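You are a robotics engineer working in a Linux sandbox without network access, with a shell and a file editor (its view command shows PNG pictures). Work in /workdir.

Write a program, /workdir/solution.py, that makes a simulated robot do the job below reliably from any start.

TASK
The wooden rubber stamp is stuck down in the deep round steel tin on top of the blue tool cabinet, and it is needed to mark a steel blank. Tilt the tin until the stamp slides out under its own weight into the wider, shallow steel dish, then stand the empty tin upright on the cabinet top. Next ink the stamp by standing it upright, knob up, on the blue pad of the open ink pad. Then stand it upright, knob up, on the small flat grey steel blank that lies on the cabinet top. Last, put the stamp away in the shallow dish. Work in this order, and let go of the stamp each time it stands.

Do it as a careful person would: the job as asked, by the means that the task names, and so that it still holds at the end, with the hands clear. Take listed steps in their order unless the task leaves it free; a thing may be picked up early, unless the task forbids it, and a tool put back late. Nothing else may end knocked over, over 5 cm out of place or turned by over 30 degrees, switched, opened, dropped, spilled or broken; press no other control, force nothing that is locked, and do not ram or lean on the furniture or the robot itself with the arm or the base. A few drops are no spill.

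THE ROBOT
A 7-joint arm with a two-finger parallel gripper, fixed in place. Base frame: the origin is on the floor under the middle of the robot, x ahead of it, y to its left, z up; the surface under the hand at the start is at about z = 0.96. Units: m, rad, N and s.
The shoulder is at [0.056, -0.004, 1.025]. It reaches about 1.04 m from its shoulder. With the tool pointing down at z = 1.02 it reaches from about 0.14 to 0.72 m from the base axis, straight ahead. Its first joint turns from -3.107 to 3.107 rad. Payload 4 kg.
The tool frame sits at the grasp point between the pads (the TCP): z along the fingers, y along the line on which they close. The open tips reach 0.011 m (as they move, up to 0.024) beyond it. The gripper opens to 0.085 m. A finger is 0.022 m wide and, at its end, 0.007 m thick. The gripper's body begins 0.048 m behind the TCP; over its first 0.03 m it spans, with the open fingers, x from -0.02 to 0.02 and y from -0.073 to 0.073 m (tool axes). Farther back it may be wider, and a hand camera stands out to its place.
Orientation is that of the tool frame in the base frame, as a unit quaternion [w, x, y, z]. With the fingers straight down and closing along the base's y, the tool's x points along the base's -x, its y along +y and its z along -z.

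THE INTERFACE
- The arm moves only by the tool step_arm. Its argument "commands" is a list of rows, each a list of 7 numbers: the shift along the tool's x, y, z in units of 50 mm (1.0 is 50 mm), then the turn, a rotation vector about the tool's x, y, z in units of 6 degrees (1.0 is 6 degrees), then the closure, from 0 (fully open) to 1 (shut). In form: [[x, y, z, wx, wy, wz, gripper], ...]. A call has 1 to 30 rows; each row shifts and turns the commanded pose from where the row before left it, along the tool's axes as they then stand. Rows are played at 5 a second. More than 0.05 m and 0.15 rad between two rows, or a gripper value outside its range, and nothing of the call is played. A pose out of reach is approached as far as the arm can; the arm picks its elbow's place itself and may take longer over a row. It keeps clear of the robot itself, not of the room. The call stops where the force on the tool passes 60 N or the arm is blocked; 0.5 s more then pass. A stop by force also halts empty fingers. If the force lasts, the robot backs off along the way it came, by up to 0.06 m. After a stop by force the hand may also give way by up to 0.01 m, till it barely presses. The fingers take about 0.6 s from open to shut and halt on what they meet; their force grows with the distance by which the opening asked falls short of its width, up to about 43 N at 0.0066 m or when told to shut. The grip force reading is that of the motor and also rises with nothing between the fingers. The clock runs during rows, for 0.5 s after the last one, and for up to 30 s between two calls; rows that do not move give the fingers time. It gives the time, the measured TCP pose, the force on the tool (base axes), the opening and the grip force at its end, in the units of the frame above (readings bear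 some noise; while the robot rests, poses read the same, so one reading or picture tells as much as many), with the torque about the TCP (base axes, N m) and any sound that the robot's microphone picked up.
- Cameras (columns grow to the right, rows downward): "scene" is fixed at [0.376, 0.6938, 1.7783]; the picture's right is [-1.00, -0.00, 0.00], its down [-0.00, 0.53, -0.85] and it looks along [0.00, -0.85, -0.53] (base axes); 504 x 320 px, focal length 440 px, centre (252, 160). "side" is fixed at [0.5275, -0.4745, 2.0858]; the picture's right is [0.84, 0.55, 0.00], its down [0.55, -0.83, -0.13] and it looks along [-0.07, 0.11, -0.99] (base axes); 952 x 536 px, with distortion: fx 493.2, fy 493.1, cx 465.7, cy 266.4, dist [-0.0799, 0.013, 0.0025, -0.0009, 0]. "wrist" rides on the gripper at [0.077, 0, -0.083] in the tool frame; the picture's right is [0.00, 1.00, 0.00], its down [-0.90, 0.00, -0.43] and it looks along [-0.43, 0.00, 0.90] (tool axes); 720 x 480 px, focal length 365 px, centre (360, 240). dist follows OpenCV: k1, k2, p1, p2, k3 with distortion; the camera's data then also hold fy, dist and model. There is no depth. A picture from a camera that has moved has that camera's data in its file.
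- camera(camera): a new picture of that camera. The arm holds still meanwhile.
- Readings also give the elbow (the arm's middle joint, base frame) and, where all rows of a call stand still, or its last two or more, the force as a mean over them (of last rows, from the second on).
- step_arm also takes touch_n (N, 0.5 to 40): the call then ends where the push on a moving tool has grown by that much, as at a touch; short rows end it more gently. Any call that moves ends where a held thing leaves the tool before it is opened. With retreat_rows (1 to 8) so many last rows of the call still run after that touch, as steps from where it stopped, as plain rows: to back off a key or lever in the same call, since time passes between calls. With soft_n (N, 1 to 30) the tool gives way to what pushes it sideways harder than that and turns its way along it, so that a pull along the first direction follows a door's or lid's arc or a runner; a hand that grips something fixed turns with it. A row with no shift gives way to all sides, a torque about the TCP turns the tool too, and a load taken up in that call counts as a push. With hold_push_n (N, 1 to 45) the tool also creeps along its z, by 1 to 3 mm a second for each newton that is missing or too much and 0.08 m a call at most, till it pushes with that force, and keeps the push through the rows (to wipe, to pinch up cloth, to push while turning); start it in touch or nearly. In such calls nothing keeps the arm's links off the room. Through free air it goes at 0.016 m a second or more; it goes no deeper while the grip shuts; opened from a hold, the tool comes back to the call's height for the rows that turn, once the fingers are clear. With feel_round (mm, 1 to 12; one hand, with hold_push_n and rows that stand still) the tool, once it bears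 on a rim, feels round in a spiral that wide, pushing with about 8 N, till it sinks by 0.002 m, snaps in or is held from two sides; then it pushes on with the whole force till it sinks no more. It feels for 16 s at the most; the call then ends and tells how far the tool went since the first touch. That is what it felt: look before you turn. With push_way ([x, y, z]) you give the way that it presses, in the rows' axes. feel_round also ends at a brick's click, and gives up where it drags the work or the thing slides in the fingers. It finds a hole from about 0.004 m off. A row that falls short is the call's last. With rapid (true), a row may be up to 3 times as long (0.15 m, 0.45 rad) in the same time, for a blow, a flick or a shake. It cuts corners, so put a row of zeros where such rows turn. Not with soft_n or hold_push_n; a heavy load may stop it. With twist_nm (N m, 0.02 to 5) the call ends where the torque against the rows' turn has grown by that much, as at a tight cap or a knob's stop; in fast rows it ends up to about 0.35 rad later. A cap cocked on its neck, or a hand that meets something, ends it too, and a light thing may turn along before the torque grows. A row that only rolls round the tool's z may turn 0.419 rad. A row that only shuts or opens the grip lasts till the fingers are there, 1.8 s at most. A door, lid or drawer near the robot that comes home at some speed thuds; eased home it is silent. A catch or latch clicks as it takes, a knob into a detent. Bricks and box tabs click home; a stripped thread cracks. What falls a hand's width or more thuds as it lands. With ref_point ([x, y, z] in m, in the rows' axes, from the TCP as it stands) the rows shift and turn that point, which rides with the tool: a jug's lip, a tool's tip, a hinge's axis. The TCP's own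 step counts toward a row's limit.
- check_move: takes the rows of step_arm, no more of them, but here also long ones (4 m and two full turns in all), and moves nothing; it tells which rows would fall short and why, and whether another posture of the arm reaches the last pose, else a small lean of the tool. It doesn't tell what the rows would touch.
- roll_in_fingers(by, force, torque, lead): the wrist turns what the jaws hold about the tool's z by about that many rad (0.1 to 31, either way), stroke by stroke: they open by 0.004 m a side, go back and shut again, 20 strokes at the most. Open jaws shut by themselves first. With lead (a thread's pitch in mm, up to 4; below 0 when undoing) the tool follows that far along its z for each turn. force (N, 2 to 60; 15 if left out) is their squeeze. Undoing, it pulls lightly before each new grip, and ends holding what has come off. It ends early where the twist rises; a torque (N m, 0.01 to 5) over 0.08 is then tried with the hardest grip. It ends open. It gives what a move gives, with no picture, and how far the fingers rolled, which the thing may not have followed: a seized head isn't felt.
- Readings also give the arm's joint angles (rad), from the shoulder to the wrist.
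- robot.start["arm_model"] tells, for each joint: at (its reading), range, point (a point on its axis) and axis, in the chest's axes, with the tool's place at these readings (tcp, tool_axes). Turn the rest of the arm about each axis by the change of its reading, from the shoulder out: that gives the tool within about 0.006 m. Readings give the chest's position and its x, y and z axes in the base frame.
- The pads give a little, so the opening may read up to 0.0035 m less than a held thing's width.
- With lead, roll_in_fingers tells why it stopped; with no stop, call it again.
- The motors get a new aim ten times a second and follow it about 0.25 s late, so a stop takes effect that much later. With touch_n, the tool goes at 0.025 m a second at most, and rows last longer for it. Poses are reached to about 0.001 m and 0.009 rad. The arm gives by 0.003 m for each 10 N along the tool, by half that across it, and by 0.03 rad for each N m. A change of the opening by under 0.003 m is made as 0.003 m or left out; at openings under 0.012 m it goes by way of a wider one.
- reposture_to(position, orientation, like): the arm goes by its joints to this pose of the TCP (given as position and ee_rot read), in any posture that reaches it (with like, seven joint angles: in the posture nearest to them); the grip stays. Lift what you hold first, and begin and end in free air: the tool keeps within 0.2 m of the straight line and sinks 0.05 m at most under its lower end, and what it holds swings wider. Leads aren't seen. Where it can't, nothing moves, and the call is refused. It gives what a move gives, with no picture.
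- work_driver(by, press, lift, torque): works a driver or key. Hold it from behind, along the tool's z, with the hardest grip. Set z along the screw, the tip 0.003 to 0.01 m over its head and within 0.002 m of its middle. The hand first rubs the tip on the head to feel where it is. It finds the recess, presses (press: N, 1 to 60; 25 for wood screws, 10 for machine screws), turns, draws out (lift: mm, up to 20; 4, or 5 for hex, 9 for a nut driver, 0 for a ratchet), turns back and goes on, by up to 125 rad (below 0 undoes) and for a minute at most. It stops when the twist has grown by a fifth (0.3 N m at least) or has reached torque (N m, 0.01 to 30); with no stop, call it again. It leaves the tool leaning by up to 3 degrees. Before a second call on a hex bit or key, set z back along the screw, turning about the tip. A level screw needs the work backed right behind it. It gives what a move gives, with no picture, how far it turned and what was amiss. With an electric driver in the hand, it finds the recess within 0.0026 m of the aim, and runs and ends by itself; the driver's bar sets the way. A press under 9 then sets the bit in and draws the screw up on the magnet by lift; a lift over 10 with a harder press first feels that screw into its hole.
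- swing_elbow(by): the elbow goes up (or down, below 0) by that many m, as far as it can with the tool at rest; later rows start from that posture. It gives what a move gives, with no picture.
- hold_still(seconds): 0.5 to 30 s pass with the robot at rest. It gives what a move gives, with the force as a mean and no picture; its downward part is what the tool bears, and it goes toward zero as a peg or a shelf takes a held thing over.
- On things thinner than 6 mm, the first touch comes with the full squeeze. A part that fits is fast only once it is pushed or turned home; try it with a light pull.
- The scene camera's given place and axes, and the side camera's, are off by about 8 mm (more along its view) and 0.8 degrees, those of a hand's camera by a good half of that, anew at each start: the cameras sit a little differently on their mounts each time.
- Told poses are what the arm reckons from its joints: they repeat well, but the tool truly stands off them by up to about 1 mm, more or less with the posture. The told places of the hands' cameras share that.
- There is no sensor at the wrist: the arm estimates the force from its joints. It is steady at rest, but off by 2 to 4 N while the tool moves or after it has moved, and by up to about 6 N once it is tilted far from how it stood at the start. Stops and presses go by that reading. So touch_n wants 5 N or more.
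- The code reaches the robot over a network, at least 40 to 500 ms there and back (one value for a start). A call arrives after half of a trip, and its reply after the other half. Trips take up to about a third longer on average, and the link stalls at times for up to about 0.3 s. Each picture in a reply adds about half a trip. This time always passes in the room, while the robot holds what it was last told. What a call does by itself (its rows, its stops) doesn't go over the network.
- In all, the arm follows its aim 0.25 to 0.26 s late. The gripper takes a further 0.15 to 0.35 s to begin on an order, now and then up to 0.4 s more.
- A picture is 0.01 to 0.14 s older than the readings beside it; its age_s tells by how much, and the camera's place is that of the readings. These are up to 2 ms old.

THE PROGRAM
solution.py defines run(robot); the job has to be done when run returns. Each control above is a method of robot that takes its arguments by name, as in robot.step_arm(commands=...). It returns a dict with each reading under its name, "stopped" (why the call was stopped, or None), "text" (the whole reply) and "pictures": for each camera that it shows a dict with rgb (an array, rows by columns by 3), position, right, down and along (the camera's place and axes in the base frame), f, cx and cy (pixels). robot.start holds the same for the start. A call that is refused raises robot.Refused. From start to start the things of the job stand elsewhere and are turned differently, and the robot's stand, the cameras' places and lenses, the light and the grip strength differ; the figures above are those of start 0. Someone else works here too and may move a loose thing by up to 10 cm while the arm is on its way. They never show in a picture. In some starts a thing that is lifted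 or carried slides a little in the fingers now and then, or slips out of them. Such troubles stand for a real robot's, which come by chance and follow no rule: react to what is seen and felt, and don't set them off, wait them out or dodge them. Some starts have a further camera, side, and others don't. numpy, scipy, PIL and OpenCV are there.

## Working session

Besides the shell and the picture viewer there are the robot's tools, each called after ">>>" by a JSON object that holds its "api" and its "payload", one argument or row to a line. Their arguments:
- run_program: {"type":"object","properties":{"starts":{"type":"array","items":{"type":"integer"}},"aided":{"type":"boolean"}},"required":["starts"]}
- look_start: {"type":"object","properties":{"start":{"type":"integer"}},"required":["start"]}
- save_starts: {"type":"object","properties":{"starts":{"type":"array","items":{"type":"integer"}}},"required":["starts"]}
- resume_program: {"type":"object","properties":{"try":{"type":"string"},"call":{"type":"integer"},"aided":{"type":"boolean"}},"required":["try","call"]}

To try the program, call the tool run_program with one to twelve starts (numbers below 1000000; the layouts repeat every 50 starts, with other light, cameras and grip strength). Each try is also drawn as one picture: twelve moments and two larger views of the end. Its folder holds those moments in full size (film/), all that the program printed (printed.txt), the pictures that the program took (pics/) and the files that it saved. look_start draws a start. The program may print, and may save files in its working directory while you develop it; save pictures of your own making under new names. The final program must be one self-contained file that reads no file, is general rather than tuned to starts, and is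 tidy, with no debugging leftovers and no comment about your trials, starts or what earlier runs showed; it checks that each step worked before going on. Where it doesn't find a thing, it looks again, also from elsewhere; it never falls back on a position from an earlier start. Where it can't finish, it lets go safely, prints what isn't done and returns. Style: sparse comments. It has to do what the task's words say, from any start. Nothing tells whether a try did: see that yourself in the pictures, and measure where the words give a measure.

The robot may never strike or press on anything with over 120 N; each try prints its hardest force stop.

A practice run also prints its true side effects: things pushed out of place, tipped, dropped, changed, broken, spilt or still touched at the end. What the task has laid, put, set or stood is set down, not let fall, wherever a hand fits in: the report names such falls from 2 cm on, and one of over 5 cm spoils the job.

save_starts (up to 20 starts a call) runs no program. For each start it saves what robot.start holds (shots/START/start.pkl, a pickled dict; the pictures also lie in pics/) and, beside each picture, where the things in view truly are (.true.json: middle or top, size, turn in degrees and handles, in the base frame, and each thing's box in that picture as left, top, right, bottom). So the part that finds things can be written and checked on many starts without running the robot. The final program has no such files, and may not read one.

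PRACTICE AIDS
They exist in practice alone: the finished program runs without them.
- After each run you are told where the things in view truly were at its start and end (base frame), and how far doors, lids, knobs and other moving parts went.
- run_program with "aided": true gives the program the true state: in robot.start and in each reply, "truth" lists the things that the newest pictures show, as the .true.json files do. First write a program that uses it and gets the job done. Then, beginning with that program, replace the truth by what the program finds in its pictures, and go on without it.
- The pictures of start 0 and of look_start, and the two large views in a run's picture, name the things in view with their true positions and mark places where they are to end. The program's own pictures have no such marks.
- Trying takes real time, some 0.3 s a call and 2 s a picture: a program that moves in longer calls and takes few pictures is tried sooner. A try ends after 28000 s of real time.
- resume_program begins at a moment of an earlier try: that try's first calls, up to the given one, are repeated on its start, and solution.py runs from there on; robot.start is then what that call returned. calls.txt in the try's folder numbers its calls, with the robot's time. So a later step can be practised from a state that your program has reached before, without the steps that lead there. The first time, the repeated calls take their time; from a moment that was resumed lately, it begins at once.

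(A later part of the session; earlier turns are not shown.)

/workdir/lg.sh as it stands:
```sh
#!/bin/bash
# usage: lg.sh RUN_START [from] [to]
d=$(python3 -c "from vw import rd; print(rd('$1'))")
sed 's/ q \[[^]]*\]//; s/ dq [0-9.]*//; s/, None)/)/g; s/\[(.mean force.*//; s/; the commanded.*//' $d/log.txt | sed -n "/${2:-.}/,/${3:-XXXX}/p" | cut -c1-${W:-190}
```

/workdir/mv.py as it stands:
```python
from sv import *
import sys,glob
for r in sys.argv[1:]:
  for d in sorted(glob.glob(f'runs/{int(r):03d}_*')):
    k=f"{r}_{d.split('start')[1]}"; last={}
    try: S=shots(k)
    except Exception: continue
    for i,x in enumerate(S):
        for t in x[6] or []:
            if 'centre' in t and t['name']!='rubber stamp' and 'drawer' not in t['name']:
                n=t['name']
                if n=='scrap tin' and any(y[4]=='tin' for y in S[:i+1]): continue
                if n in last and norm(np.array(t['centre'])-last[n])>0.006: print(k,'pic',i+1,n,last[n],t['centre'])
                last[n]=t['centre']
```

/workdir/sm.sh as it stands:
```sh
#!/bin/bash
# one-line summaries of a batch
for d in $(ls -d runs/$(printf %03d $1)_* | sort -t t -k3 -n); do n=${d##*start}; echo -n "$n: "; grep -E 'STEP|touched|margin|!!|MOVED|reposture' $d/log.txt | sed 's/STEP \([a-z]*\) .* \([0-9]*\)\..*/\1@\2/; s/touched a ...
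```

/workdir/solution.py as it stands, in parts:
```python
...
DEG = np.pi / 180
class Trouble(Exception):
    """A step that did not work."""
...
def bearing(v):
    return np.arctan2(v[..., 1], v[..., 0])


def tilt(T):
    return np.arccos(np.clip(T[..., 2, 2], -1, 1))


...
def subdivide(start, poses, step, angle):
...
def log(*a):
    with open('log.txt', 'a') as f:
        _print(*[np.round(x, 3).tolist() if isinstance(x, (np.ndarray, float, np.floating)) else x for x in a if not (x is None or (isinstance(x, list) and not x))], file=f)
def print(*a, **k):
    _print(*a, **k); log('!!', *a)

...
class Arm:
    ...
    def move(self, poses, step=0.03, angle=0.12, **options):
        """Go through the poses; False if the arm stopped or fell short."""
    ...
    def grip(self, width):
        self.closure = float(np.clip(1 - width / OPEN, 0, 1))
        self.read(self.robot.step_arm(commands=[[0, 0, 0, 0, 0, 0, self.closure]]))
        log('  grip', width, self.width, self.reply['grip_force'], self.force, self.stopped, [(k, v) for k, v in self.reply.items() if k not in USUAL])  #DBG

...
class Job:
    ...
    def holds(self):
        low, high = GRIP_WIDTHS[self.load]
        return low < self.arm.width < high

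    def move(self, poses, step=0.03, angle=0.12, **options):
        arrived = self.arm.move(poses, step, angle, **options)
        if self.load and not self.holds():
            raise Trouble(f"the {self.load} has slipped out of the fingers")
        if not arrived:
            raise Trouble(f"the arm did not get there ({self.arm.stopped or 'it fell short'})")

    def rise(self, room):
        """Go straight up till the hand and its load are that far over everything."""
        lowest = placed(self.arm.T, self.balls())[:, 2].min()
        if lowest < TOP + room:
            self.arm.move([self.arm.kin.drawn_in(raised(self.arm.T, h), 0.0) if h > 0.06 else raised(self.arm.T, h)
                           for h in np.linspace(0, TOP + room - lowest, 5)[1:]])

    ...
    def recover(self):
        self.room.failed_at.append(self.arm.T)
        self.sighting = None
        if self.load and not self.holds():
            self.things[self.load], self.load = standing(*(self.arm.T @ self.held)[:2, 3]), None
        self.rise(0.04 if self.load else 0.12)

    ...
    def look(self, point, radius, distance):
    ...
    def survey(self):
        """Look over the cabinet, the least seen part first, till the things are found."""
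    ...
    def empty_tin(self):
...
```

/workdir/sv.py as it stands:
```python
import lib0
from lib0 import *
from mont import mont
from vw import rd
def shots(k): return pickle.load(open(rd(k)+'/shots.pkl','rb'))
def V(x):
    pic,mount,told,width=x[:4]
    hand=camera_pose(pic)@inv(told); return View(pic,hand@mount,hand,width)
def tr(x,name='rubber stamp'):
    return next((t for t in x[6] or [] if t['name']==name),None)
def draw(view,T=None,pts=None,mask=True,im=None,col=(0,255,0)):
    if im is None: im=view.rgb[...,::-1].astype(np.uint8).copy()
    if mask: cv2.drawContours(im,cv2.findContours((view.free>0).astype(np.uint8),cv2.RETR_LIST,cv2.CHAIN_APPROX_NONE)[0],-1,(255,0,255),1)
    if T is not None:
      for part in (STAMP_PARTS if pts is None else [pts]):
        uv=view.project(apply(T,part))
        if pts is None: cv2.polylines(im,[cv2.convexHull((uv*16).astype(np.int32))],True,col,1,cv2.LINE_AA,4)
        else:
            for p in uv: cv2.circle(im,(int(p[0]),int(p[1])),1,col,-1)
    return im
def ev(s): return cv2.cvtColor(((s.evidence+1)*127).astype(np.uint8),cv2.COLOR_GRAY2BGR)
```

>>> {"api": "run_program", "payload": {
  "starts": [35,36,38,39,40,43,44,46,47,52,76,64],
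  "aided": true
}}

```text
start 35: the program ran to its end; ended at 271 s after 115 calls; force stops 0; side effects: none; picture: runs/016_start35/film.png
truly, at the start (base frame, m): scrap tin middle [0.55, -0.084, 0.997], turned -90.0 degrees; steel parts dish middle [0.461, -0.232, 0.981], turned -93.0 degrees; tool cabinet top top [0.476, -0.32, 0.96], turned -90.0 degrees; rubber stamp middle [0.55, -0.084, 1.003], turned -90.0 degrees; ink pad middle [0.383, -0.409, 0.968], turned -64.0 degrees; short steel blank middle [0.371, -0.074, 0.964], turned 71.0 degrees
truly, at the end (base frame, m): scrap tin middle [0.556, -0.079, 0.997], turned -97.0 degrees; steel parts dish middle [0.461, -0.232, 0.981], turned -93.0 degrees; tool cabinet top top [0.476, -0.32, 0.96], turned -90.0 degrees; rubber stamp middle [0.459, -0.232, 1.013], turned -120.0 degrees; ink pad middle [0.383, -0.409, 0.968], turned -64.0 degrees; short steel blank middle [0.371, -0.074, 0.964], turned 71.0 degrees; top tool cabinet drawer middle [0.377, -0.32, 0.872], slid to 0.0 (shut 0.0, open 0.375); masking tape middle [0.61, -0.434, 0.972], turned -90.0 degrees; second tool cabinet drawer middle [0.377, -0.32, 0.779], slid to 0.0 (shut 0.0, open 0.375); third tool cabinet drawer middle [0.377, -0.32, 0.685], slid to 0.0 (shut 0.0, open 0.375)
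truly, parts that move: top tool cabinet drawer slides from 0 (shut) to 375 (open) mm: 0 at the start, 0 to 0 on the way, 0 at the end; second tool cabinet drawer slides from 0 (shut) to 375 (open) mm: 0 at the start, 0 to 0 on the way, 0 at the end; third tool cabinet drawer slides from 0 (shut) to 375 (open) mm: 0 at the start, 0 to 0 on the way, 0 at the end; fourth tool cabinet drawer slides from 0 (shut) to 375 (open) mm: 0 at the start, 0 to 0 on the way, 0 at the end
the tin has slipped out of the fingers
Done.

start 36: the program ran to its end; ended at 244 s after 103 calls; force stops 0; side effects: none; picture: runs/016_start36/film.png
truly, at the start (base frame, m): scrap tin middle [0.55, -0.154, 0.997], turned -90.0 degrees; steel parts dish middle [0.486, -0.313, 0.981], turned -8.0 degrees; tool cabinet top top [0.476, -0.37, 0.96], turned -90.0 degrees; rubber stamp middle [0.55, -0.154, 1.003], turned -90.0 degrees; ink pad middle [0.373, -0.6, 0.968], turned 20.0 degrees; short steel blank middle [0.428, -0.145, 0.964], turned 130.0 degrees
truly, at the end (base frame, m): scrap tin middle [0.592, -0.173, 0.997], turned -79.0 degrees; steel parts dish middle [0.486, -0.313, 0.981], turned -8.0 degrees; tool cabinet top top [0.476, -0.37, 0.96], turned -90.0 degrees; rubber stamp middle [0.485, -0.313, 1.013], turned -59.0 degrees; ink pad middle [0.373, -0.6, 0.968], turned 20.0 degrees; short steel blank middle [0.428, -0.145, 0.964], turned 130.0 degrees; top tool cabinet drawer middle [0.377, -0.37, 0.872], slid to 0.0 (shut 0.0, open 0.375); masking tape middle [0.61, -0.504, 0.972], turned -90.0 degrees
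truly, parts that move: top tool cabinet drawer slides from 0 (shut) to 375 (open) mm: 0 at the start, 0 to 0 on the way, 0 at the end; second tool cabinet drawer slides from 0 (shut) to 375 (open) mm: 0 at the start, 0 to 0 on the way, 0 at the end
the tin has slipped out of the fingers
Done.

start 38: the program ran to its end; ended at 243 s after 108 calls; force stops 0; side effects: none; picture: runs/016_start38/film.png
truly, at the start (base frame, m): scrap tin middle [0.55, -0.121, 0.997], turned -90.0 degrees; steel parts dish middle [0.374, -0.308, 0.981], turned -145.0 degrees; tool cabinet top top [0.476, -0.32, 0.96], turned -90.0 degrees; rubber stamp middle [0.55, -0.121, 1.003], turned -90.0 degrees; ink pad middle [0.345, -0.507, 0.968], turned -74.0 degrees; short steel blank middle [0.423, -0.104, 0.964], turned 80.0 degrees; top tool cabinet drawer middle [0.377, -0.32, 0.872], slid to 0.0 (shut 0.0, open 0.375)
truly, at the end (base frame, m): scrap tin middle [0.575, -0.128, 0.997], turned -62.0 degrees; steel parts dish middle [0.374, -0.308, 0.981], turned -145.0 degrees; tool cabinet top top [0.476, -0.32, 0.96], turned -90.0 degrees; rubber stamp middle [0.375, -0.308, 1.013], turned 60.0 degrees; ink pad middle [0.345, -0.507, 0.968], turned -74.0 degrees; short steel blank middle [0.423, -0.104, 0.964], turned 80.0 degrees; top tool cabinet drawer middle [0.377, -0.32, 0.872], slid to 0.0 (shut 0.0, open 0.375); masking tape middle [0.61, -0.471, 0.972], turned -90.0 degrees; second tool cabinet drawer middle [0.377, -0.32, 0.779], slid to 0.0 (shut 0.0, open 0.375); third tool cabinet drawer middle [0.377, -0.32, 0.685], slid to 0.0 (shut 0.0, open 0.375)
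truly, parts that move: top tool cabinet drawer slides from 0 (shut) to 375 (open) mm: 0 at the start, 0 to 0 on the way, 0 at the end; second tool cabinet drawer slides from 0 (shut) to 375 (open) mm: 0 at the start, 0 to 0 on the way, 0 at the end; third tool cabinet drawer slides from 0 (shut) to 375 (open) mm: 0 at the start, 0 to 0 on the way, 0 at the end; fourth tool cabinet drawer slides from 0 (shut) to 375 (open) mm: 0 at the start, 0 to 0 on the way, 0 at the end
Done.

start 39: the program ran to its end; ended at 240 s after 106 calls; force stops 0; side effects: none; picture: runs/016_start39/film.png
truly, at the start (base frame, m): scrap tin middle [0.55, -0.155, 0.997], turned -90.0 degrees; steel parts dish middle [0.552, -0.341, 0.981], turned -89.0 degrees; tool cabinet top top [0.476, -0.42, 0.96], turned -90.0 degrees; rubber stamp middle [0.55, -0.155, 1.003], turned -90.0 degrees; ink pad middle [0.457, -0.618, 0.968], turned -173.0 degrees; short steel blank middle [0.415, -0.253, 0.964], turned 75.0 degrees
truly, at the end (base frame, m): scrap tin middle [0.561, -0.18, 0.997], turned -92.0 degrees; steel parts dish middle [0.552, -0.341, 0.981], turned -89.0 degrees; tool cabinet top top [0.476, -0.42, 0.96], turned -90.0 degrees; rubber stamp middle [0.55, -0.34, 1.013], turned -90.0 degrees; ink pad middle [0.457, -0.618, 0.968], turned -173.0 degrees; short steel blank middle [0.415, -0.253, 0.964], turned 75.0 degrees; masking tape middle [0.61, -0.505, 0.972], turned -90.0 degrees; top tool cabinet drawer middle [0.377, -0.42, 0.872], slid to 0.0 (shut 0.0, open 0.375)
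truly, parts that move: top tool cabinet drawer slides from 0 (shut) to 375 (open) mm: 0 at the start, 0 to 0 on the way, 0 at the end; second tool cabinet drawer slides from 0 (shut) to 375 (open) mm: 0 at the start, 0 to 0 on the way, 0 at the end
Done.

start 40: the program ran to its end; ended at 429 s after 189 calls; force stops 0; side effects: none; picture: runs/016_start40/film.png
truly, at the start (base frame, m): scrap tin middle [0.55, -0.275, 0.997], turned -90.0 degrees; steel parts dish middle [0.567, -0.446, 0.981], turned 20.0 degrees; tool cabinet top top [0.476, -0.42, 0.96], turned -90.0 degrees; rubber stamp middle [0.55, -0.275, 1.003], turned -90.0 degrees; ink pad middle [0.354, -0.551, 0.968], turned 57.0 degrees; short steel blank middle [0.371, -0.171, 0.964], turned 104.0 degrees
truly, at the end (base frame, m): scrap tin middle [0.552, -0.225, 0.997], turned -44.0 degrees; steel parts dish middle [0.567, -0.446, 0.981], turned 20.0 degrees; tool cabinet top top [0.476, -0.42, 0.96], turned -90.0 degrees; rubber stamp middle [0.566, -0.445, 1.013], turned -76.0 degrees; ink pad middle [0.355, -0.551, 0.968], turned 57.0 degrees; short steel blank middle [0.371, -0.171, 0.964], turned 104.0 degrees; masking tape middle [0.61, -0.625, 0.972], turned -90.0 degrees; top tool cabinet drawer middle [0.377, -0.42, 0.872], slid to 0.0 (shut 0.0, open 0.375); second tool cabinet drawer middle [0.377, -0.42, 0.779], slid to 0.0 (shut 0.0, open 0.375)
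truly, parts that move: top tool cabinet drawer slides from 0 (shut) to 375 (open) mm: 0 at the start, 0 to 0 on the way, 0 at the end; second tool cabinet drawer slides from 0 (shut) to 375 (open) mm: 0 at the start, 0 to 0 on the way, 0 at the end; third tool cabinet drawer slides from 0 (shut) to 375 (open) mm: 0 at the start, 0 to 0 on the way, 0 at the end
the stamp has slipped out of the fingers
the stamp has slipped out of the fingers
the stamp has slipped out of the fingers
Done.

start 43: the program ran to its end; ended at 272 s after 108 calls; force stops 0; side effects: none; picture: runs/016_start43/film.png
truly, at the start (base frame, m): scrap tin middle [0.55, -0.14, 0.997], turned -90.0 degrees; steel parts dish middle [0.514, -0.312, 0.981], turned 1.0 degrees; tool cabinet top top [0.476, -0.37, 0.96], turned -90.0 degrees; rubber stamp middle [0.55, -0.14, 1.003], turned -90.0 degrees; ink pad middle [0.433, -0.522, 0.968], turned 53.0 degrees; short steel blank middle [0.339, -0.13, 0.964], turned -140.0 degrees
truly, at the end (base frame, m): scrap tin middle [0.564, -0.123, 0.997], turned -92.0 degrees; steel parts dish middle [0.514, -0.312, 0.981], turned 1.0 degrees; tool cabinet top top [0.476, -0.37, 0.96], turned -90.0 degrees; rubber stamp middle [0.512, -0.311, 1.013], turned -149.0 degrees; ink pad middle [0.433, -0.522, 0.968], turned 53.0 degrees; short steel blank middle [0.339, -0.13, 0.964], turned -140.0 degrees; masking tape middle [0.61, -0.49, 0.972], turned -90.0 degrees; top tool cabinet drawer middle [0.377, -0.37, 0.872], slid to 0.0 (shut 0.0, open 0.375); second tool cabinet drawer middle [0.377, -0.37, 0.779], slid to 0.0 (shut 0.0, open 0.375); third tool cabinet drawer middle [0.377, -0.37, 0.685], slid to 0.0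 (shut 0.0, open 0.375)
truly, parts that move: top tool cabinet drawer slides from 0 (shut) to 375 (open) mm: 0 at the start, 0 to 0 on the way, 0 at the end; second tool cabinet drawer slides from 0 (shut) to 375 (open) mm: 0 at the start, 0 to 0 on the way, 0 at the end; third tool cabinet drawer slides from 0 (shut) to 375 (open) mm: 0 at the start, 0 to 0 on the way, 0 at the end
Done.

start 44: the program ran to its end; ended at 253 s after 103 calls; force stops 0; side effects: none; picture: runs/016_start44/film.png
truly, at the start (base frame, m): scrap tin middle [0.6, -0.211, 0.997], turned -90.0 degrees; steel parts dish middle [0.606, -0.374, 0.981], turned -91.0 degrees; tool cabinet top top [0.526, -0.42, 0.96], turned -90.0 degrees; rubber stamp middle [0.6, -0.211, 1.003], turned -90.0 degrees; ink pad middle [0.421, -0.547, 0.968], turned 142.0 degrees; short steel blank middle [0.344, -0.326, 0.964], turned -72.0 degrees
truly, at the end (base frame, m): scrap tin middle [0.597, -0.177, 0.997], turned -91.0 degrees; steel parts dish middle [0.606, -0.374, 0.981], turned -91.0 degrees; tool cabinet top top [0.526, -0.42, 0.96], turned -90.0 degrees; rubber stamp middle [0.605, -0.373, 1.013], turned -45.0 degrees; ink pad middle [0.421, -0.547, 0.968], turned 142.0 degrees; short steel blank middle [0.344, -0.326, 0.964], turned -72.0 degrees; masking tape middle [0.66, -0.561, 0.972], turned -90.0 degrees; top tool cabinet drawer middle [0.427, -0.42, 0.872], slid to 0.0 (shut 0.0, open 0.375); second tool cabinet drawer middle [0.427, -0.42, 0.779], slid to 0.0 (shut 0.0, open 0.375)
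truly, parts that move: top tool cabinet drawer slides from 0 (shut) to 375 (open) mm: 0 at the start, 0 to 0 on the way, 0 at the end; second tool cabinet drawer slides from 0 (shut) to 375 (open) mm: 0 at the start, 0 to 0 on the way, 0 at the end; third tool cabinet drawer slides from 0 (shut) to 375 (open) mm: 0 at the start, 0 to 0 on the way, 0 at the end
Done.

start 46: the program ran to its end; ended at 231 s after 105 calls; force stops 0; side effects: none; picture: runs/016_start46/film.png
truly, at the start (base frame, m): scrap tin middle [0.55, -0.09, 0.997], turned -90.0 degrees; steel parts dish middle [0.54, -0.24, 0.981], turned -90.0 degrees; tool cabinet top top [0.476, -0.32, 0.96], turned -90.0 degrees; rubber stamp middle [0.55, -0.09, 1.003], turned -90.0 degrees; ink pad middle [0.398, -0.517, 0.968], turned -35.0 degrees; short steel blank middle [0.35, -0.302, 0.964], turned -152.0 degrees
truly, at the end (base frame, m): scrap tin middle [0.551, -0.07, 0.997], turned -72.0 degrees; steel parts dish middle [0.54, -0.24, 0.981], turned -90.0 degrees; tool cabinet top top [0.476, -0.32, 0.96], turned -90.0 degrees; rubber stamp middle [0.542, -0.24, 1.013], turned -134.0 degrees; ink pad middle [0.398, -0.518, 0.968], turned -35.0 degrees; short steel blank middle [0.35, -0.302, 0.964], turned -152.0 degrees; masking tape middle [0.61, -0.44, 0.972], turned -90.0 degrees; top tool cabinet drawer middle [0.377, -0.32, 0.872], slid to 0.0 (shut 0.0, open 0.375); second tool cabinet drawer middle [0.377, -0.32, 0.779], slid to 0.0 (shut 0.0, open 0.375)
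truly, parts that move: top tool cabinet drawer slides from 0 (shut) to 375 (open) mm: 0 at the start, 0 to 0 on the way, 0 at the end; second tool cabinet drawer slides from 0 (shut) to 375 (open) mm: 0 at the start, 0 to 0 on the way, 0 at the end; third tool cabinet drawer slides from 0 (shut) to 375 (open) mm: 0 at the start, 0 to 0 on the way, 0 at the end
Done.

start 47: the program ran to its end; ended at 295 s after 108 calls; force stops 0; side effects: none; picture: runs/016_start47/film.png
truly, at the start (base frame, m): scrap tin middle [0.6, -0.184, 0.997], turned -90.0 degrees; steel parts dish middle [0.569, -0.365, 0.981], turned -110.0 degrees; tool cabinet top top [0.526, -0.42, 0.96], turned -90.0 degrees; rubber stamp middle [0.6, -0.184, 1.003], turned -90.0 degrees; ink pad middle [0.427, -0.57, 0.968], turned -134.0 degrees; short steel blank middle [0.386, -0.297, 0.964], turned 109.0 degrees
truly, at the end (base frame, m): scrap tin middle [0.606, -0.18, 0.997], turned -70.0 degrees; steel parts dish middle [0.569, -0.365, 0.981], turned -110.0 degrees; tool cabinet top top [0.526, -0.42, 0.96], turned -90.0 degrees; rubber stamp middle [0.568, -0.367, 1.013], turned -60.0 degrees; ink pad middle [0.427, -0.57, 0.968], turned -134.0 degrees; short steel blank middle [0.386, -0.297, 0.964], turned 109.0 degrees; masking tape middle [0.66, -0.534, 0.972], turned -90.0 degrees; top tool cabinet drawer middle [0.427, -0.42, 0.872], slid to 0.0 (shut 0.0, open 0.375); second tool cabinet drawer middle [0.427, -0.42, 0.779], slid to 0.0 (shut 0.0, open 0.375)
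truly, parts that move: top tool cabinet drawer slides from 0 (shut) to 375 (open) mm: 0 at the start, 0 to 0 on the way, 0 at the end; second tool cabinet drawer slides from 0 (shut) to 375 (open) mm: 0 at the start, 0 to 0 on the way, 0 at the end; third tool cabinet drawer slides from 0 (shut) to 375 (open) mm: 0 at the start, 0 to 0 on the way, 0 at the end; fourth tool cabinet drawer slides from 0 (shut) to 375 (open) mm: 0 at the start, 0 to 0 on the way, 0 at the end
Done.

start 52: the program ran to its end; ended at 366 s after 118 calls; force stops 0; side effects: none; picture: runs/016_start52/film.png
truly, at the start (base frame, m): scrap tin middle [0.55, -0.175, 0.997], turned -90.0 degrees; steel parts dish middle [0.499, -0.332, 0.981], turned 86.0 degrees; tool cabinet top top [0.476, -0.37, 0.96], turned -90.0 degrees; rubber stamp middle [0.55, -0.175, 1.003], turned -90.0 degrees; ink pad middle [0.401, -0.544, 0.968], turned -105.0 degrees; short steel blank middle [0.347, -0.343, 0.964], turned -47.0 degrees; top tool cabinet drawer middle [0.377, -0.37, 0.872], slid to 0.0 (shut 0.0, open 0.375)
truly, at the end (base frame, m): scrap tin middle [0.377, -0.534, 1.013], turned 6.0 degrees; steel parts dish middle [0.499, -0.332, 0.981], turned 86.0 degrees; tool cabinet top top [0.476, -0.37, 0.96], turned -90.0 degrees; rubber stamp middle [0.53, -0.323, 0.99], turned -126.0 degrees; ink pad middle [0.399, -0.545, 0.968], turned -103.0 degrees; short steel blank middle [0.347, -0.343, 0.964], turned -47.0 degrees; top tool cabinet drawer middle [0.377, -0.37, 0.872], slid to 0.0 (shut 0.0, open 0.375); second tool cabinet drawer middle [0.377, -0.37, 0.779], slid to 0.0 (shut 0.0, open 0.375); masking tape middle [0.61, -0.525, 0.972], turned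 -90.0 degrees
truly, parts that move: top tool cabinet drawer slides from 0 (shut) to 375 (open) mm: 0 at the start, 0 to 0 on the way, 0 at the end; second tool cabinet drawer slides from 0 (shut) to 375 (open) mm: 0 at the start, 0 to 0 on the way, 0 at the end; third tool cabinet drawer slides from 0 (shut) to 375 (open) mm: 0 at the start, 0 to 0 on the way, 0 at the end
the tin has slipped out of the fingers
the tin is not to be found
the tin is not to be found
the tin is not to be found
the tin is not to be found
the tin is not to be found
the tin is not to be found
Not done: pour the stamp into the dish; stand the tin on the cabinet; ink the stamp; stand the stamp on the blank; put the stamp in the dish

start 76: the program ran to its end; ended at 330 s after 120 calls; force stops 0; side effects: none; picture: runs/016_start76/film.png
truly, at the start (base frame, m): scrap tin middle [0.55, -0.219, 0.997], turned -90.0 degrees; steel parts dish middle [0.624, -0.402, 0.981], turned -107.0 degrees; tool cabinet top top [0.476, -0.37, 0.96], turned -90.0 degrees; rubber stamp middle [0.55, -0.219, 1.003], turned -90.0 degrees; ink pad middle [0.359, -0.549, 0.968], turned -100.0 degrees; short steel blank middle [0.372, -0.269, 0.964], turned 163.0 degrees
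truly, at the end (base frame, m): scrap tin middle [0.557, -0.203, 0.997], turned -63.0 degrees; steel parts dish middle [0.624, -0.402, 0.981], turned -107.0 degrees; tool cabinet top top [0.476, -0.37, 0.96], turned -90.0 degrees; rubber stamp middle [0.616, -0.404, 1.013], turned -13.0 degrees; ink pad middle [0.359, -0.549, 0.968], turned -100.0 degrees; short steel blank middle [0.372, -0.269, 0.964], turned 163.0 degrees; masking tape middle [0.61, -0.569, 0.972], turned -90.0 degrees; top tool cabinet drawer middle [0.377, -0.37, 0.872], slid to 0.0 (shut 0.0, open 0.375); second tool cabinet drawer middle [0.377, -0.37, 0.779], slid to 0.0 (shut 0.0, open 0.375)
truly, parts that move: top tool cabinet drawer slides from 0 (shut) to 375 (open) mm: 0 at the start, 0 to 0 on the way, 0 at the end; second tool cabinet drawer slides from 0 (shut) to 375 (open) mm: 0 at the start, 0 to 0 on the way, 0 at the end; third tool cabinet drawer slides from 0 (shut) to 375 (open) mm: 0 at the start, 0 to 0 on the way, 0 at the end
the stamp has slipped out of the fingers
Done.

start 64: the program ran to its end; ended at 251 s after 110 calls; force stops 0; side effects: none; picture: runs/016_start64/film.png
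truly, at the start (base frame, m): scrap tin middle [0.578, -0.31, 0.997], turned -90.0 degrees; steel parts dish middle [0.58, -0.49, 0.981], turned -67.0 degrees; tool cabinet top top [0.476, -0.42, 0.96], turned -90.0 degrees; rubber stamp middle [0.578, -0.31, 1.003], turned -90.0 degrees; ink pad middle [0.372, -0.445, 0.968], turned -15.0 degrees; short steel blank middle [0.32, -0.185, 0.964], turned -70.0 degrees; top tool cabinet drawer middle [0.377, -0.42, 0.872], slid to 0.0 (shut 0.0, open 0.375)
truly, at the end (base frame, m): scrap tin middle [0.575, -0.28, 0.997], turned -94.0 degrees; steel parts dish middle [0.58, -0.49, 0.981], turned -67.0 degrees; tool cabinet top top [0.476, -0.42, 0.96], turned -90.0 degrees; rubber stamp middle [0.579, -0.489, 1.013], turned -60.0 degrees; ink pad middle [0.371, -0.446, 0.968], turned -15.0 degrees; short steel blank middle [0.32, -0.185, 0.964], turned -70.0 degrees; masking tape middle [0.638, -0.66, 0.972], turned -90.0 degrees; top tool cabinet drawer middle [0.377, -0.42, 0.872], slid to 0.0 (shut 0.0, open 0.375); second tool cabinet drawer middle [0.377, -0.42, 0.779], slid to 0.0 (shut 0.0, open 0.375)
truly, parts that move: top tool cabinet drawer slides from 0 (shut) to 375 (open) mm: 0 at the start, 0 to 0 on the way, 0 at the end; second tool cabinet drawer slides from 0 (shut) to 375 (open) mm: 0 at the start, 0 to 0 on the way, 0 at the end; third tool cabinet drawer slides from 0 (shut) to 375 (open) mm: 0 at the start, 0 to 0 on the way, 0 at the end; fourth tool cabinet drawer slides from 0 (shut) to 375 (open) mm: 0 at the start, 0 to 0 on the way, 0 at the end
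Done.
```

```bash
cd /workdir && export OMP_NUM_THREADS=1 OPENBLAS_NUM_THREADS=1 && ./sm.sh 16; python3 mv.py 16; for s in 35 36 52; do echo "=== $s"; ./lg.sh 16_$s "STEP pour" | grep -v -E "choose|find (tape|blank|pad|dish)" | grep -B12 -A6 "tin has slipped"; done
```

```text
35: find@0 RP pour@17 !tin SLIP stand@103 t2 ink@125 t-0 p(17,10,0) stand@183 t-4 b(18,9,0) put@230 t-2 !Done. 
36: find@0 RP pour@11 stand@70 !tin SLIP MOVED tin ink@81 t2 RP p(20,14,1) stand@139 t-4 RP b(17,10,1) put@207 t1 !Done. 
38: find@0 RP pour@13 stand@74 t-1 RP ink@105 t3 p(20,17,1) stand@160 t-3 b(20,9,0) put@207 t-0 !Done. 
39: find@0 RP pour@12 stand@70 t-1 ink@94 t1 p(20,16,0) stand@147 RP t1 b(20,9,0) put@201 t-0 !Done. 
40: find@0 RP pour@11 stand@70 t1 ink@93 !stamp SLIP t2 p(19,16,0) stand@166 !stamp SLIP RP RP !stamp SLIP RP t5 b(-285,-133,0) t-2 RP b(18,9,1) put@388 t1 !Done. 
43: find@0 RP pour@12 stand@74 t2 ink@98 t4 p(15,9,1) stand@159 t-0 RP b(16,9,0) put@229 t2 !Done. 
44: find@0 RP pour@14 stand@76 t1 ink@100 t-0 p(17,9,0) stand@158 t0 b(20,9,0) put@207 t1 !Done. 
46: find@0 RP pour@14 stand@69 t0 ink@90 t2 RP p(18,10,0) stand@151 t-0 b(19,9,0) put@194 t0 !Done. 
47: find@0 RP pour@18 stand@83 t2 ink@108 t-2 p(20,13,0) stand@179 t0 RP b(20,9,0) put@247 t-0 !Done. 
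52: find@0 RP pour@11 !tin SLIP !tin is not to be found MOVED tape RP !tin is not to be found !tin is not to be found MOVED tape !tin is not to be found !tin is not to be found RP !tin is not to be found !Not done: pour stamp into dish; stand tin on cabinet; ink stamp; stand stamp on blank; put stamp in dish 
64: find@0 RP pour@11 stand@69 t3 ink@93 t4 p(20,17,0) stand@159 t-2 b(17,10,0) put@208 t0 !Done. 
76: find@0 RP pour@13 stand@81 t4 ink@110 t0 p(19,15,0) stand@177 t2 RP b(19,8,0) put@236 !stamp SLIP t-1 !Done. 
=== 35
  move 15 t 30.4 at [0.525, -0.104, 1.161] miss 2.4 0.009 F [-0.7, -1.2, 1.1] w 0.085
picture 3 ('p tin', [0.55, -0.084, 0.997], -90.0, 0) ('stamp', [0.55, -0.084, 1.003], -90.0, 0, [[0.55, -0.084, 1.025]])
  find tin [0.55, -0.085] 0.0 0.978
  find tin [0.55, -0.085] 0.0 0.978
  move 10 t 34.5 at [0.512, -0.051, 1.109] miss 1.4 0.004 F [-1.7, -2.5, 1.5] w 0.085
  grip 0.03 0.03 0.1 [-1.7, -2.4, 1.6] 
picture 4 ('p tin', [0.55, -0.084, 0.997], -90.0, 0) ('stamp', [0.55, -0.084, 1.003], -90.0, 0, [[0.55, -0.084, 1.025]])
  find tin [0.549, -0.084] 0.0 0.992
  move 2 t 37.5 at [0.51, -0.05, 1.067] miss 0.5 0.011 F [-1.8, -1.9, 0.2] w 0.03
  move 5 t 39.5 at [0.51, -0.049, 1.037] miss 0.4 0.006 F [-1.4, -1.5, 1.2] w 0.03
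  grip 0.0 0.007 33.5 [-1.7, -1.3, 1.2] 
  move 4 t 42.3 at [0.51, -0.049, 1.067] miss 0.2 0.003 F [-1.8, -1.5, -0.3] w 0.003
!! the tin has slipped out of the fingers
  move 4 t 43.9 at [0.51, -0.049, 1.098] miss 0.3 0.0 F [-1.3, -1.1, 1.2] w 0.0 stopped in row 4: the held thing left the tool
  grip 0.085 0.085 0.0 [-1.5, -1.0, 1.0] 
  move 11 t 48.7 at [0.519, -0.144, 1.161] miss 1.1 0.008 F [-0.7, 0.2, 0.1] w 0.085
picture 5 ('p tin', [0.553, -0.079, 0.997], -86.0, 0) ('stamp', [0.563, -0.09, 1.003], -93.0, 0, [[0.563, -0.09, 1.025]])
  find tin [0.553, -0.08] 0.0 0.98
  find tin [0.553, -0.08] 0.0 0.98
=== 36
picture 8 ('p tin', [0.441, -0.352, 1.068], -82.0, 124) ('stamp', [0.509, -0.313, 0.99], -108.0, 89, [[0.53, -0.32, 0.99]])
  move 5 t 60.8 at [0.487, -0.362, 1.106] miss 0.3 0.004 F [1.6, 4.0, 1.8] w 0.006
picture 9 ('p tin', [0.423, -0.372, 1.096], -77.0, 121) ('stamp', [0.509, -0.313, 0.99], -108.0, 89, [[0.53, -0.32, 0.99]])
  move 25 t 66.8 at [0.38, -0.351, 1.16] miss 0.6 0.006 F [0.6, 2.6, 1.5] w 0.006
  move 13 t 70.4 at [0.52, -0.154, 1.144] miss 1.9 0.006 F [-0.9, 1.7, 0.7] w 0.006
picture 10 ('p tin', [0.573, -0.152, 1.102], -80.0, 5) ('stamp', [0.509, -0.313, 0.99], -108.0, 89, [[0.53, -0.32, 0.99]])
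  stamp fit [0.509, -0.315, 0.99] [0.529, -0.322, 0.989] tilt 93 yaw 71 xz -0.011 q 0.852 [1404, 3138, 2045]
  stamp fit [0.509, -0.315, 0.99] [0.529, -0.322, 0.989] tilt 93 yaw 71 xz -0.014 q 0.851 [3200, 3077, 3069, 3001, 2970, 2454]
STEP stand the tin on the cabinet 70.4
picture 11 ('p tin', [0.573, -0.152, 1.102], -80.0, 5) ('stamp', [0.509, -0.313, 0.99], -108.0, 89, [[0.53, -0.32, 0.99]])
  tin fit [0.635, 0.624, 3.353] [-1.109, 2.835, 1.883] 0.973 centre [0.572, -0.152, 1.101] 2.793
  move 6 t 75.5 at [0.545, -0.155, 1.103] miss 31.8 0.032 F [-0.5, 2.8, 1.3] w 0.0 stopped in row 4: the held thing left the tool
!! the tin has slipped out of the fingers
  grip 0.085 0.085 0.1 [-0.9, 3.1, 1.5] 
  move 15 t 81.0 at [0.57, -0.149, 1.166] miss 0.9 0.004 F [-0.8, 0.4, -1.1] w 0.085
picture 12 ('p tin', [0.592, -0.173, 0.997], -79.0, 0) ('stamp', [0.509, -0.313, 0.99], -108.0, 89, [[0.53, -0.32, 0.99]])
  find tin [0.593, -0.172] 0.0 0.975
MOVED tin
  find tin [0.594, -0.172] 0.0 0.972
=== 52
  move 5 t 32.8 at [0.496, -0.172, 1.038] miss 0.7 0.003 F [0.0, -0.9, 0.0] w 0.03
  grip 0.0 0.007 38.2 [-0.1, -2.6, 0.6] 
  move 4 t 35.8 at [0.496, -0.171, 1.068] miss 0.6 0.003 F [-0.1, -2.6, -2.7] w 0.007
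picture 5 ('p tin', [0.548, -0.176, 1.028], -91.0, 1) ('stamp', [0.548, -0.176, 1.034], -91.0, 1, [[0.547, -0.176, 1.056]])
  tin fit [3.505, 1.144, 0.525] [-0.678, -2.481, 0.573] 0.966 centre [0.547, -0.176, 1.03] 2.59
  move 6 t 38.5 at [0.52, -0.154, 1.128] miss 0.8 0.008 F [0.6, -2.6, -3.0] w 0.007
picture 6 ('p tin', [0.571, -0.146, 1.089], -75.0, 3) ('stamp', [0.571, -0.146, 1.094], -75.0, 3, [[0.57, -0.145, 1.116]])
  move 20 t 46.0 at [0.405, -0.397, 1.13] miss 0.8 0.007 F [-0.5, -1.6, -2.7] w 0.007
  move 19 t 50.6 at [0.485, -0.39, 1.108] miss 0.9 0.009 F [-0.6, -1.3, -0.1] w 0.007
picture 7 ('p tin', [0.438, -0.377, 1.065], -38.0, 77) ('stamp', [0.442, -0.359, 1.039], -48.0, 87, [[0.459, -0.345, 1.04]])
  tin fit [-3.948, -0.555, 0.399] [0.349, 4.162, -0.054] 0.952 centre [0.436, -0.379, 1.065] 76.8
  move 28 t 56.6 at [0.531, -0.349, 1.068] miss 19.2 0.125 F [1.8, -1.4, -1.4] w 0.0 stopped in row 24: the held thing left the tool
!! the tin has slipped out of the fingers
  move 4 t 58.2 at [0.531, -0.349, 1.122] miss 0.5 0.002 F [1.9, -0.6, -2.7] w 0.0
  grip 0.085 0.085 0.1 [1.9, -0.6, -2.7] 
  move 26 t 66.0 at [0.425, -0.357, 1.165] miss 0.8 0.006 F [0.3, -2.7, -0.3] w 0.085
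picture 8 ('p tin', [0.377, -0.534, 1.013], 6.0, 0) ('stamp', [0.53, -0.323, 0.99], -126.0, 89, [[0.548, -0.335, 0.99]])
  find tin [0.49, -0.351] 0.0 0.362
  find tin [0.49, -0.351] 0.0 0.362
```

View /workdir/runs/016_start52/film.png

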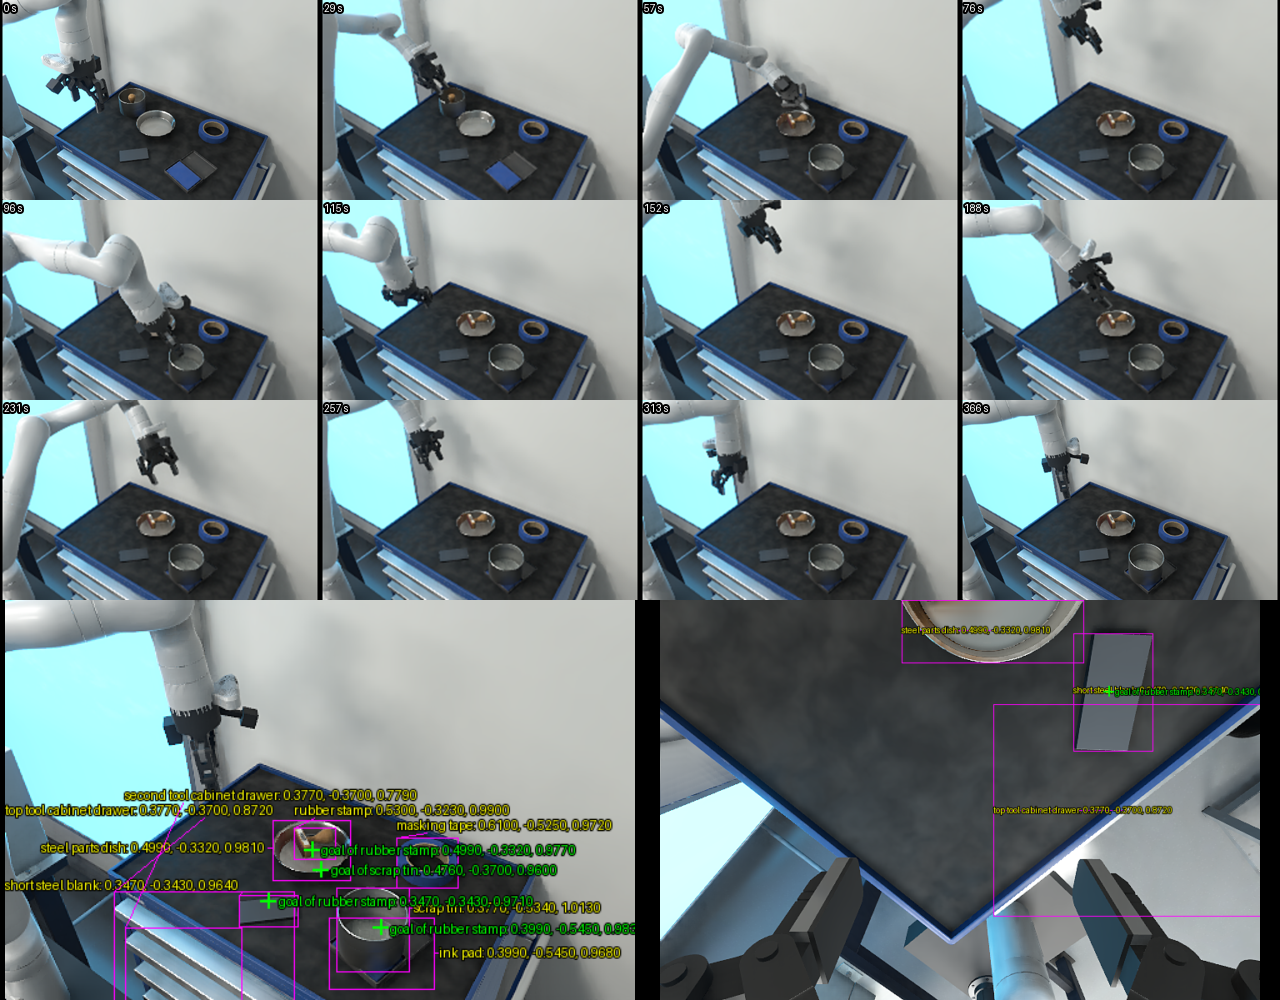

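```bash
cd /workdir && export OMP_NUM_THREADS=1 OPENBLAS_NUM_THREADS=1 && cat build.sh && cp solution.py solution_v16.py && cat > src/x_drop.py <<'EOF'


# ---- practice only: let the tin go at a chosen tilt
DROP = {}
_job_move = Job.move
def _move(self, poses, step=0.03, angle=0.12, **options):
    if self.load == "tin" and not DROP.get('done'):
        if 'tilt' not in DROP:
            rng = np.random.default_rng(int(self.robot.start['pictures']['wrist']['rgb'].astype(np.int64).sum()) + DROP_SEED)
            DROP['tilt'], DROP['back'] = rng.uniform(25, 123) * DEG, rng.random() < 0.4
        path = subdivide(self.arm.T, poses, step, angle)
        tilts = tilt(path @ self.held)
        hit = (tilts <= DROP['tilt']) if DROP['back'] and self.pours else (tilts >= DROP['tilt']) & (not DROP['back'])
        if hit.any():
            self.arm.move(path[:hit.argmax() + 1], step * 1.01, angle * 1.01)
            log('DROP', DROP['tilt'] / DEG, DROP['back'])
            DROP['done'] = True
            self.arm.grip(0.016)
            self.robot.hold_still(seconds=1.5)
            self.arm.grip(0.0)
            if not self.holds():
                raise Trouble("the tin has slipped out of the fingers")
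            poses = path[hit.argmax():]
    return _job_move(self, poses, step, angle, **options)
Job.move = _move
EOF
cat > src/x_look.py <<'EOF'
DROP_SEED = 0
def run(robot):
    job = Job(robot)
    job.survey()
    try:
        job.empty_tin()
    except Trouble as t:
        print(t)
        job.recover()
    job.things.pop('tin', None)
    job.rise(0.2)
    d = job.things['dish'][:3, 3]
    c = job.room.cabinet
    for p, r, dist in (((c @ [-0.15, 0, 0.02, 1])[:3], 0.2, 0.40), ((c @ [0.15, 0, 0.02, 1])[:3], 0.2, 0.40), (d, 0.17, 0.36)):
        job.look(p, r, dist)
    log('ROOM', *[(k, T[:2, 3].tolist(), bearing(T[:3, 0])) for k, T in job.things.items()])
    pickle.dump(job.shots, open('shots.pkl', 'wb'))
    pickle.dump((job.room.cabinet, job.things), open('room.pkl', 'wb'))
EOF
./build.sh && cat src/x_drop.py src/x_look.py >> solution.py
```

```text
#!/bin/bash
cd /workdir
if [ "$1" = final ]; then cat src/a_geom.py src/b_arm.py src/c_vision.py src/d_fit.py src/e_room.py src/e_plan.py src/f_job.py | grep -v '#DBG' > solution.py
else cat src/a_geom.py src/dbg.py src/b_arm.py src/c_vision.py src/d_fit.py src/e_room.py src/e_plan.py src/f_job.py > lib0.py; [ "$1" = lib ] || cp lib0.py solution.py; fi
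python3 -m py_compile solution.py lib0.py
```

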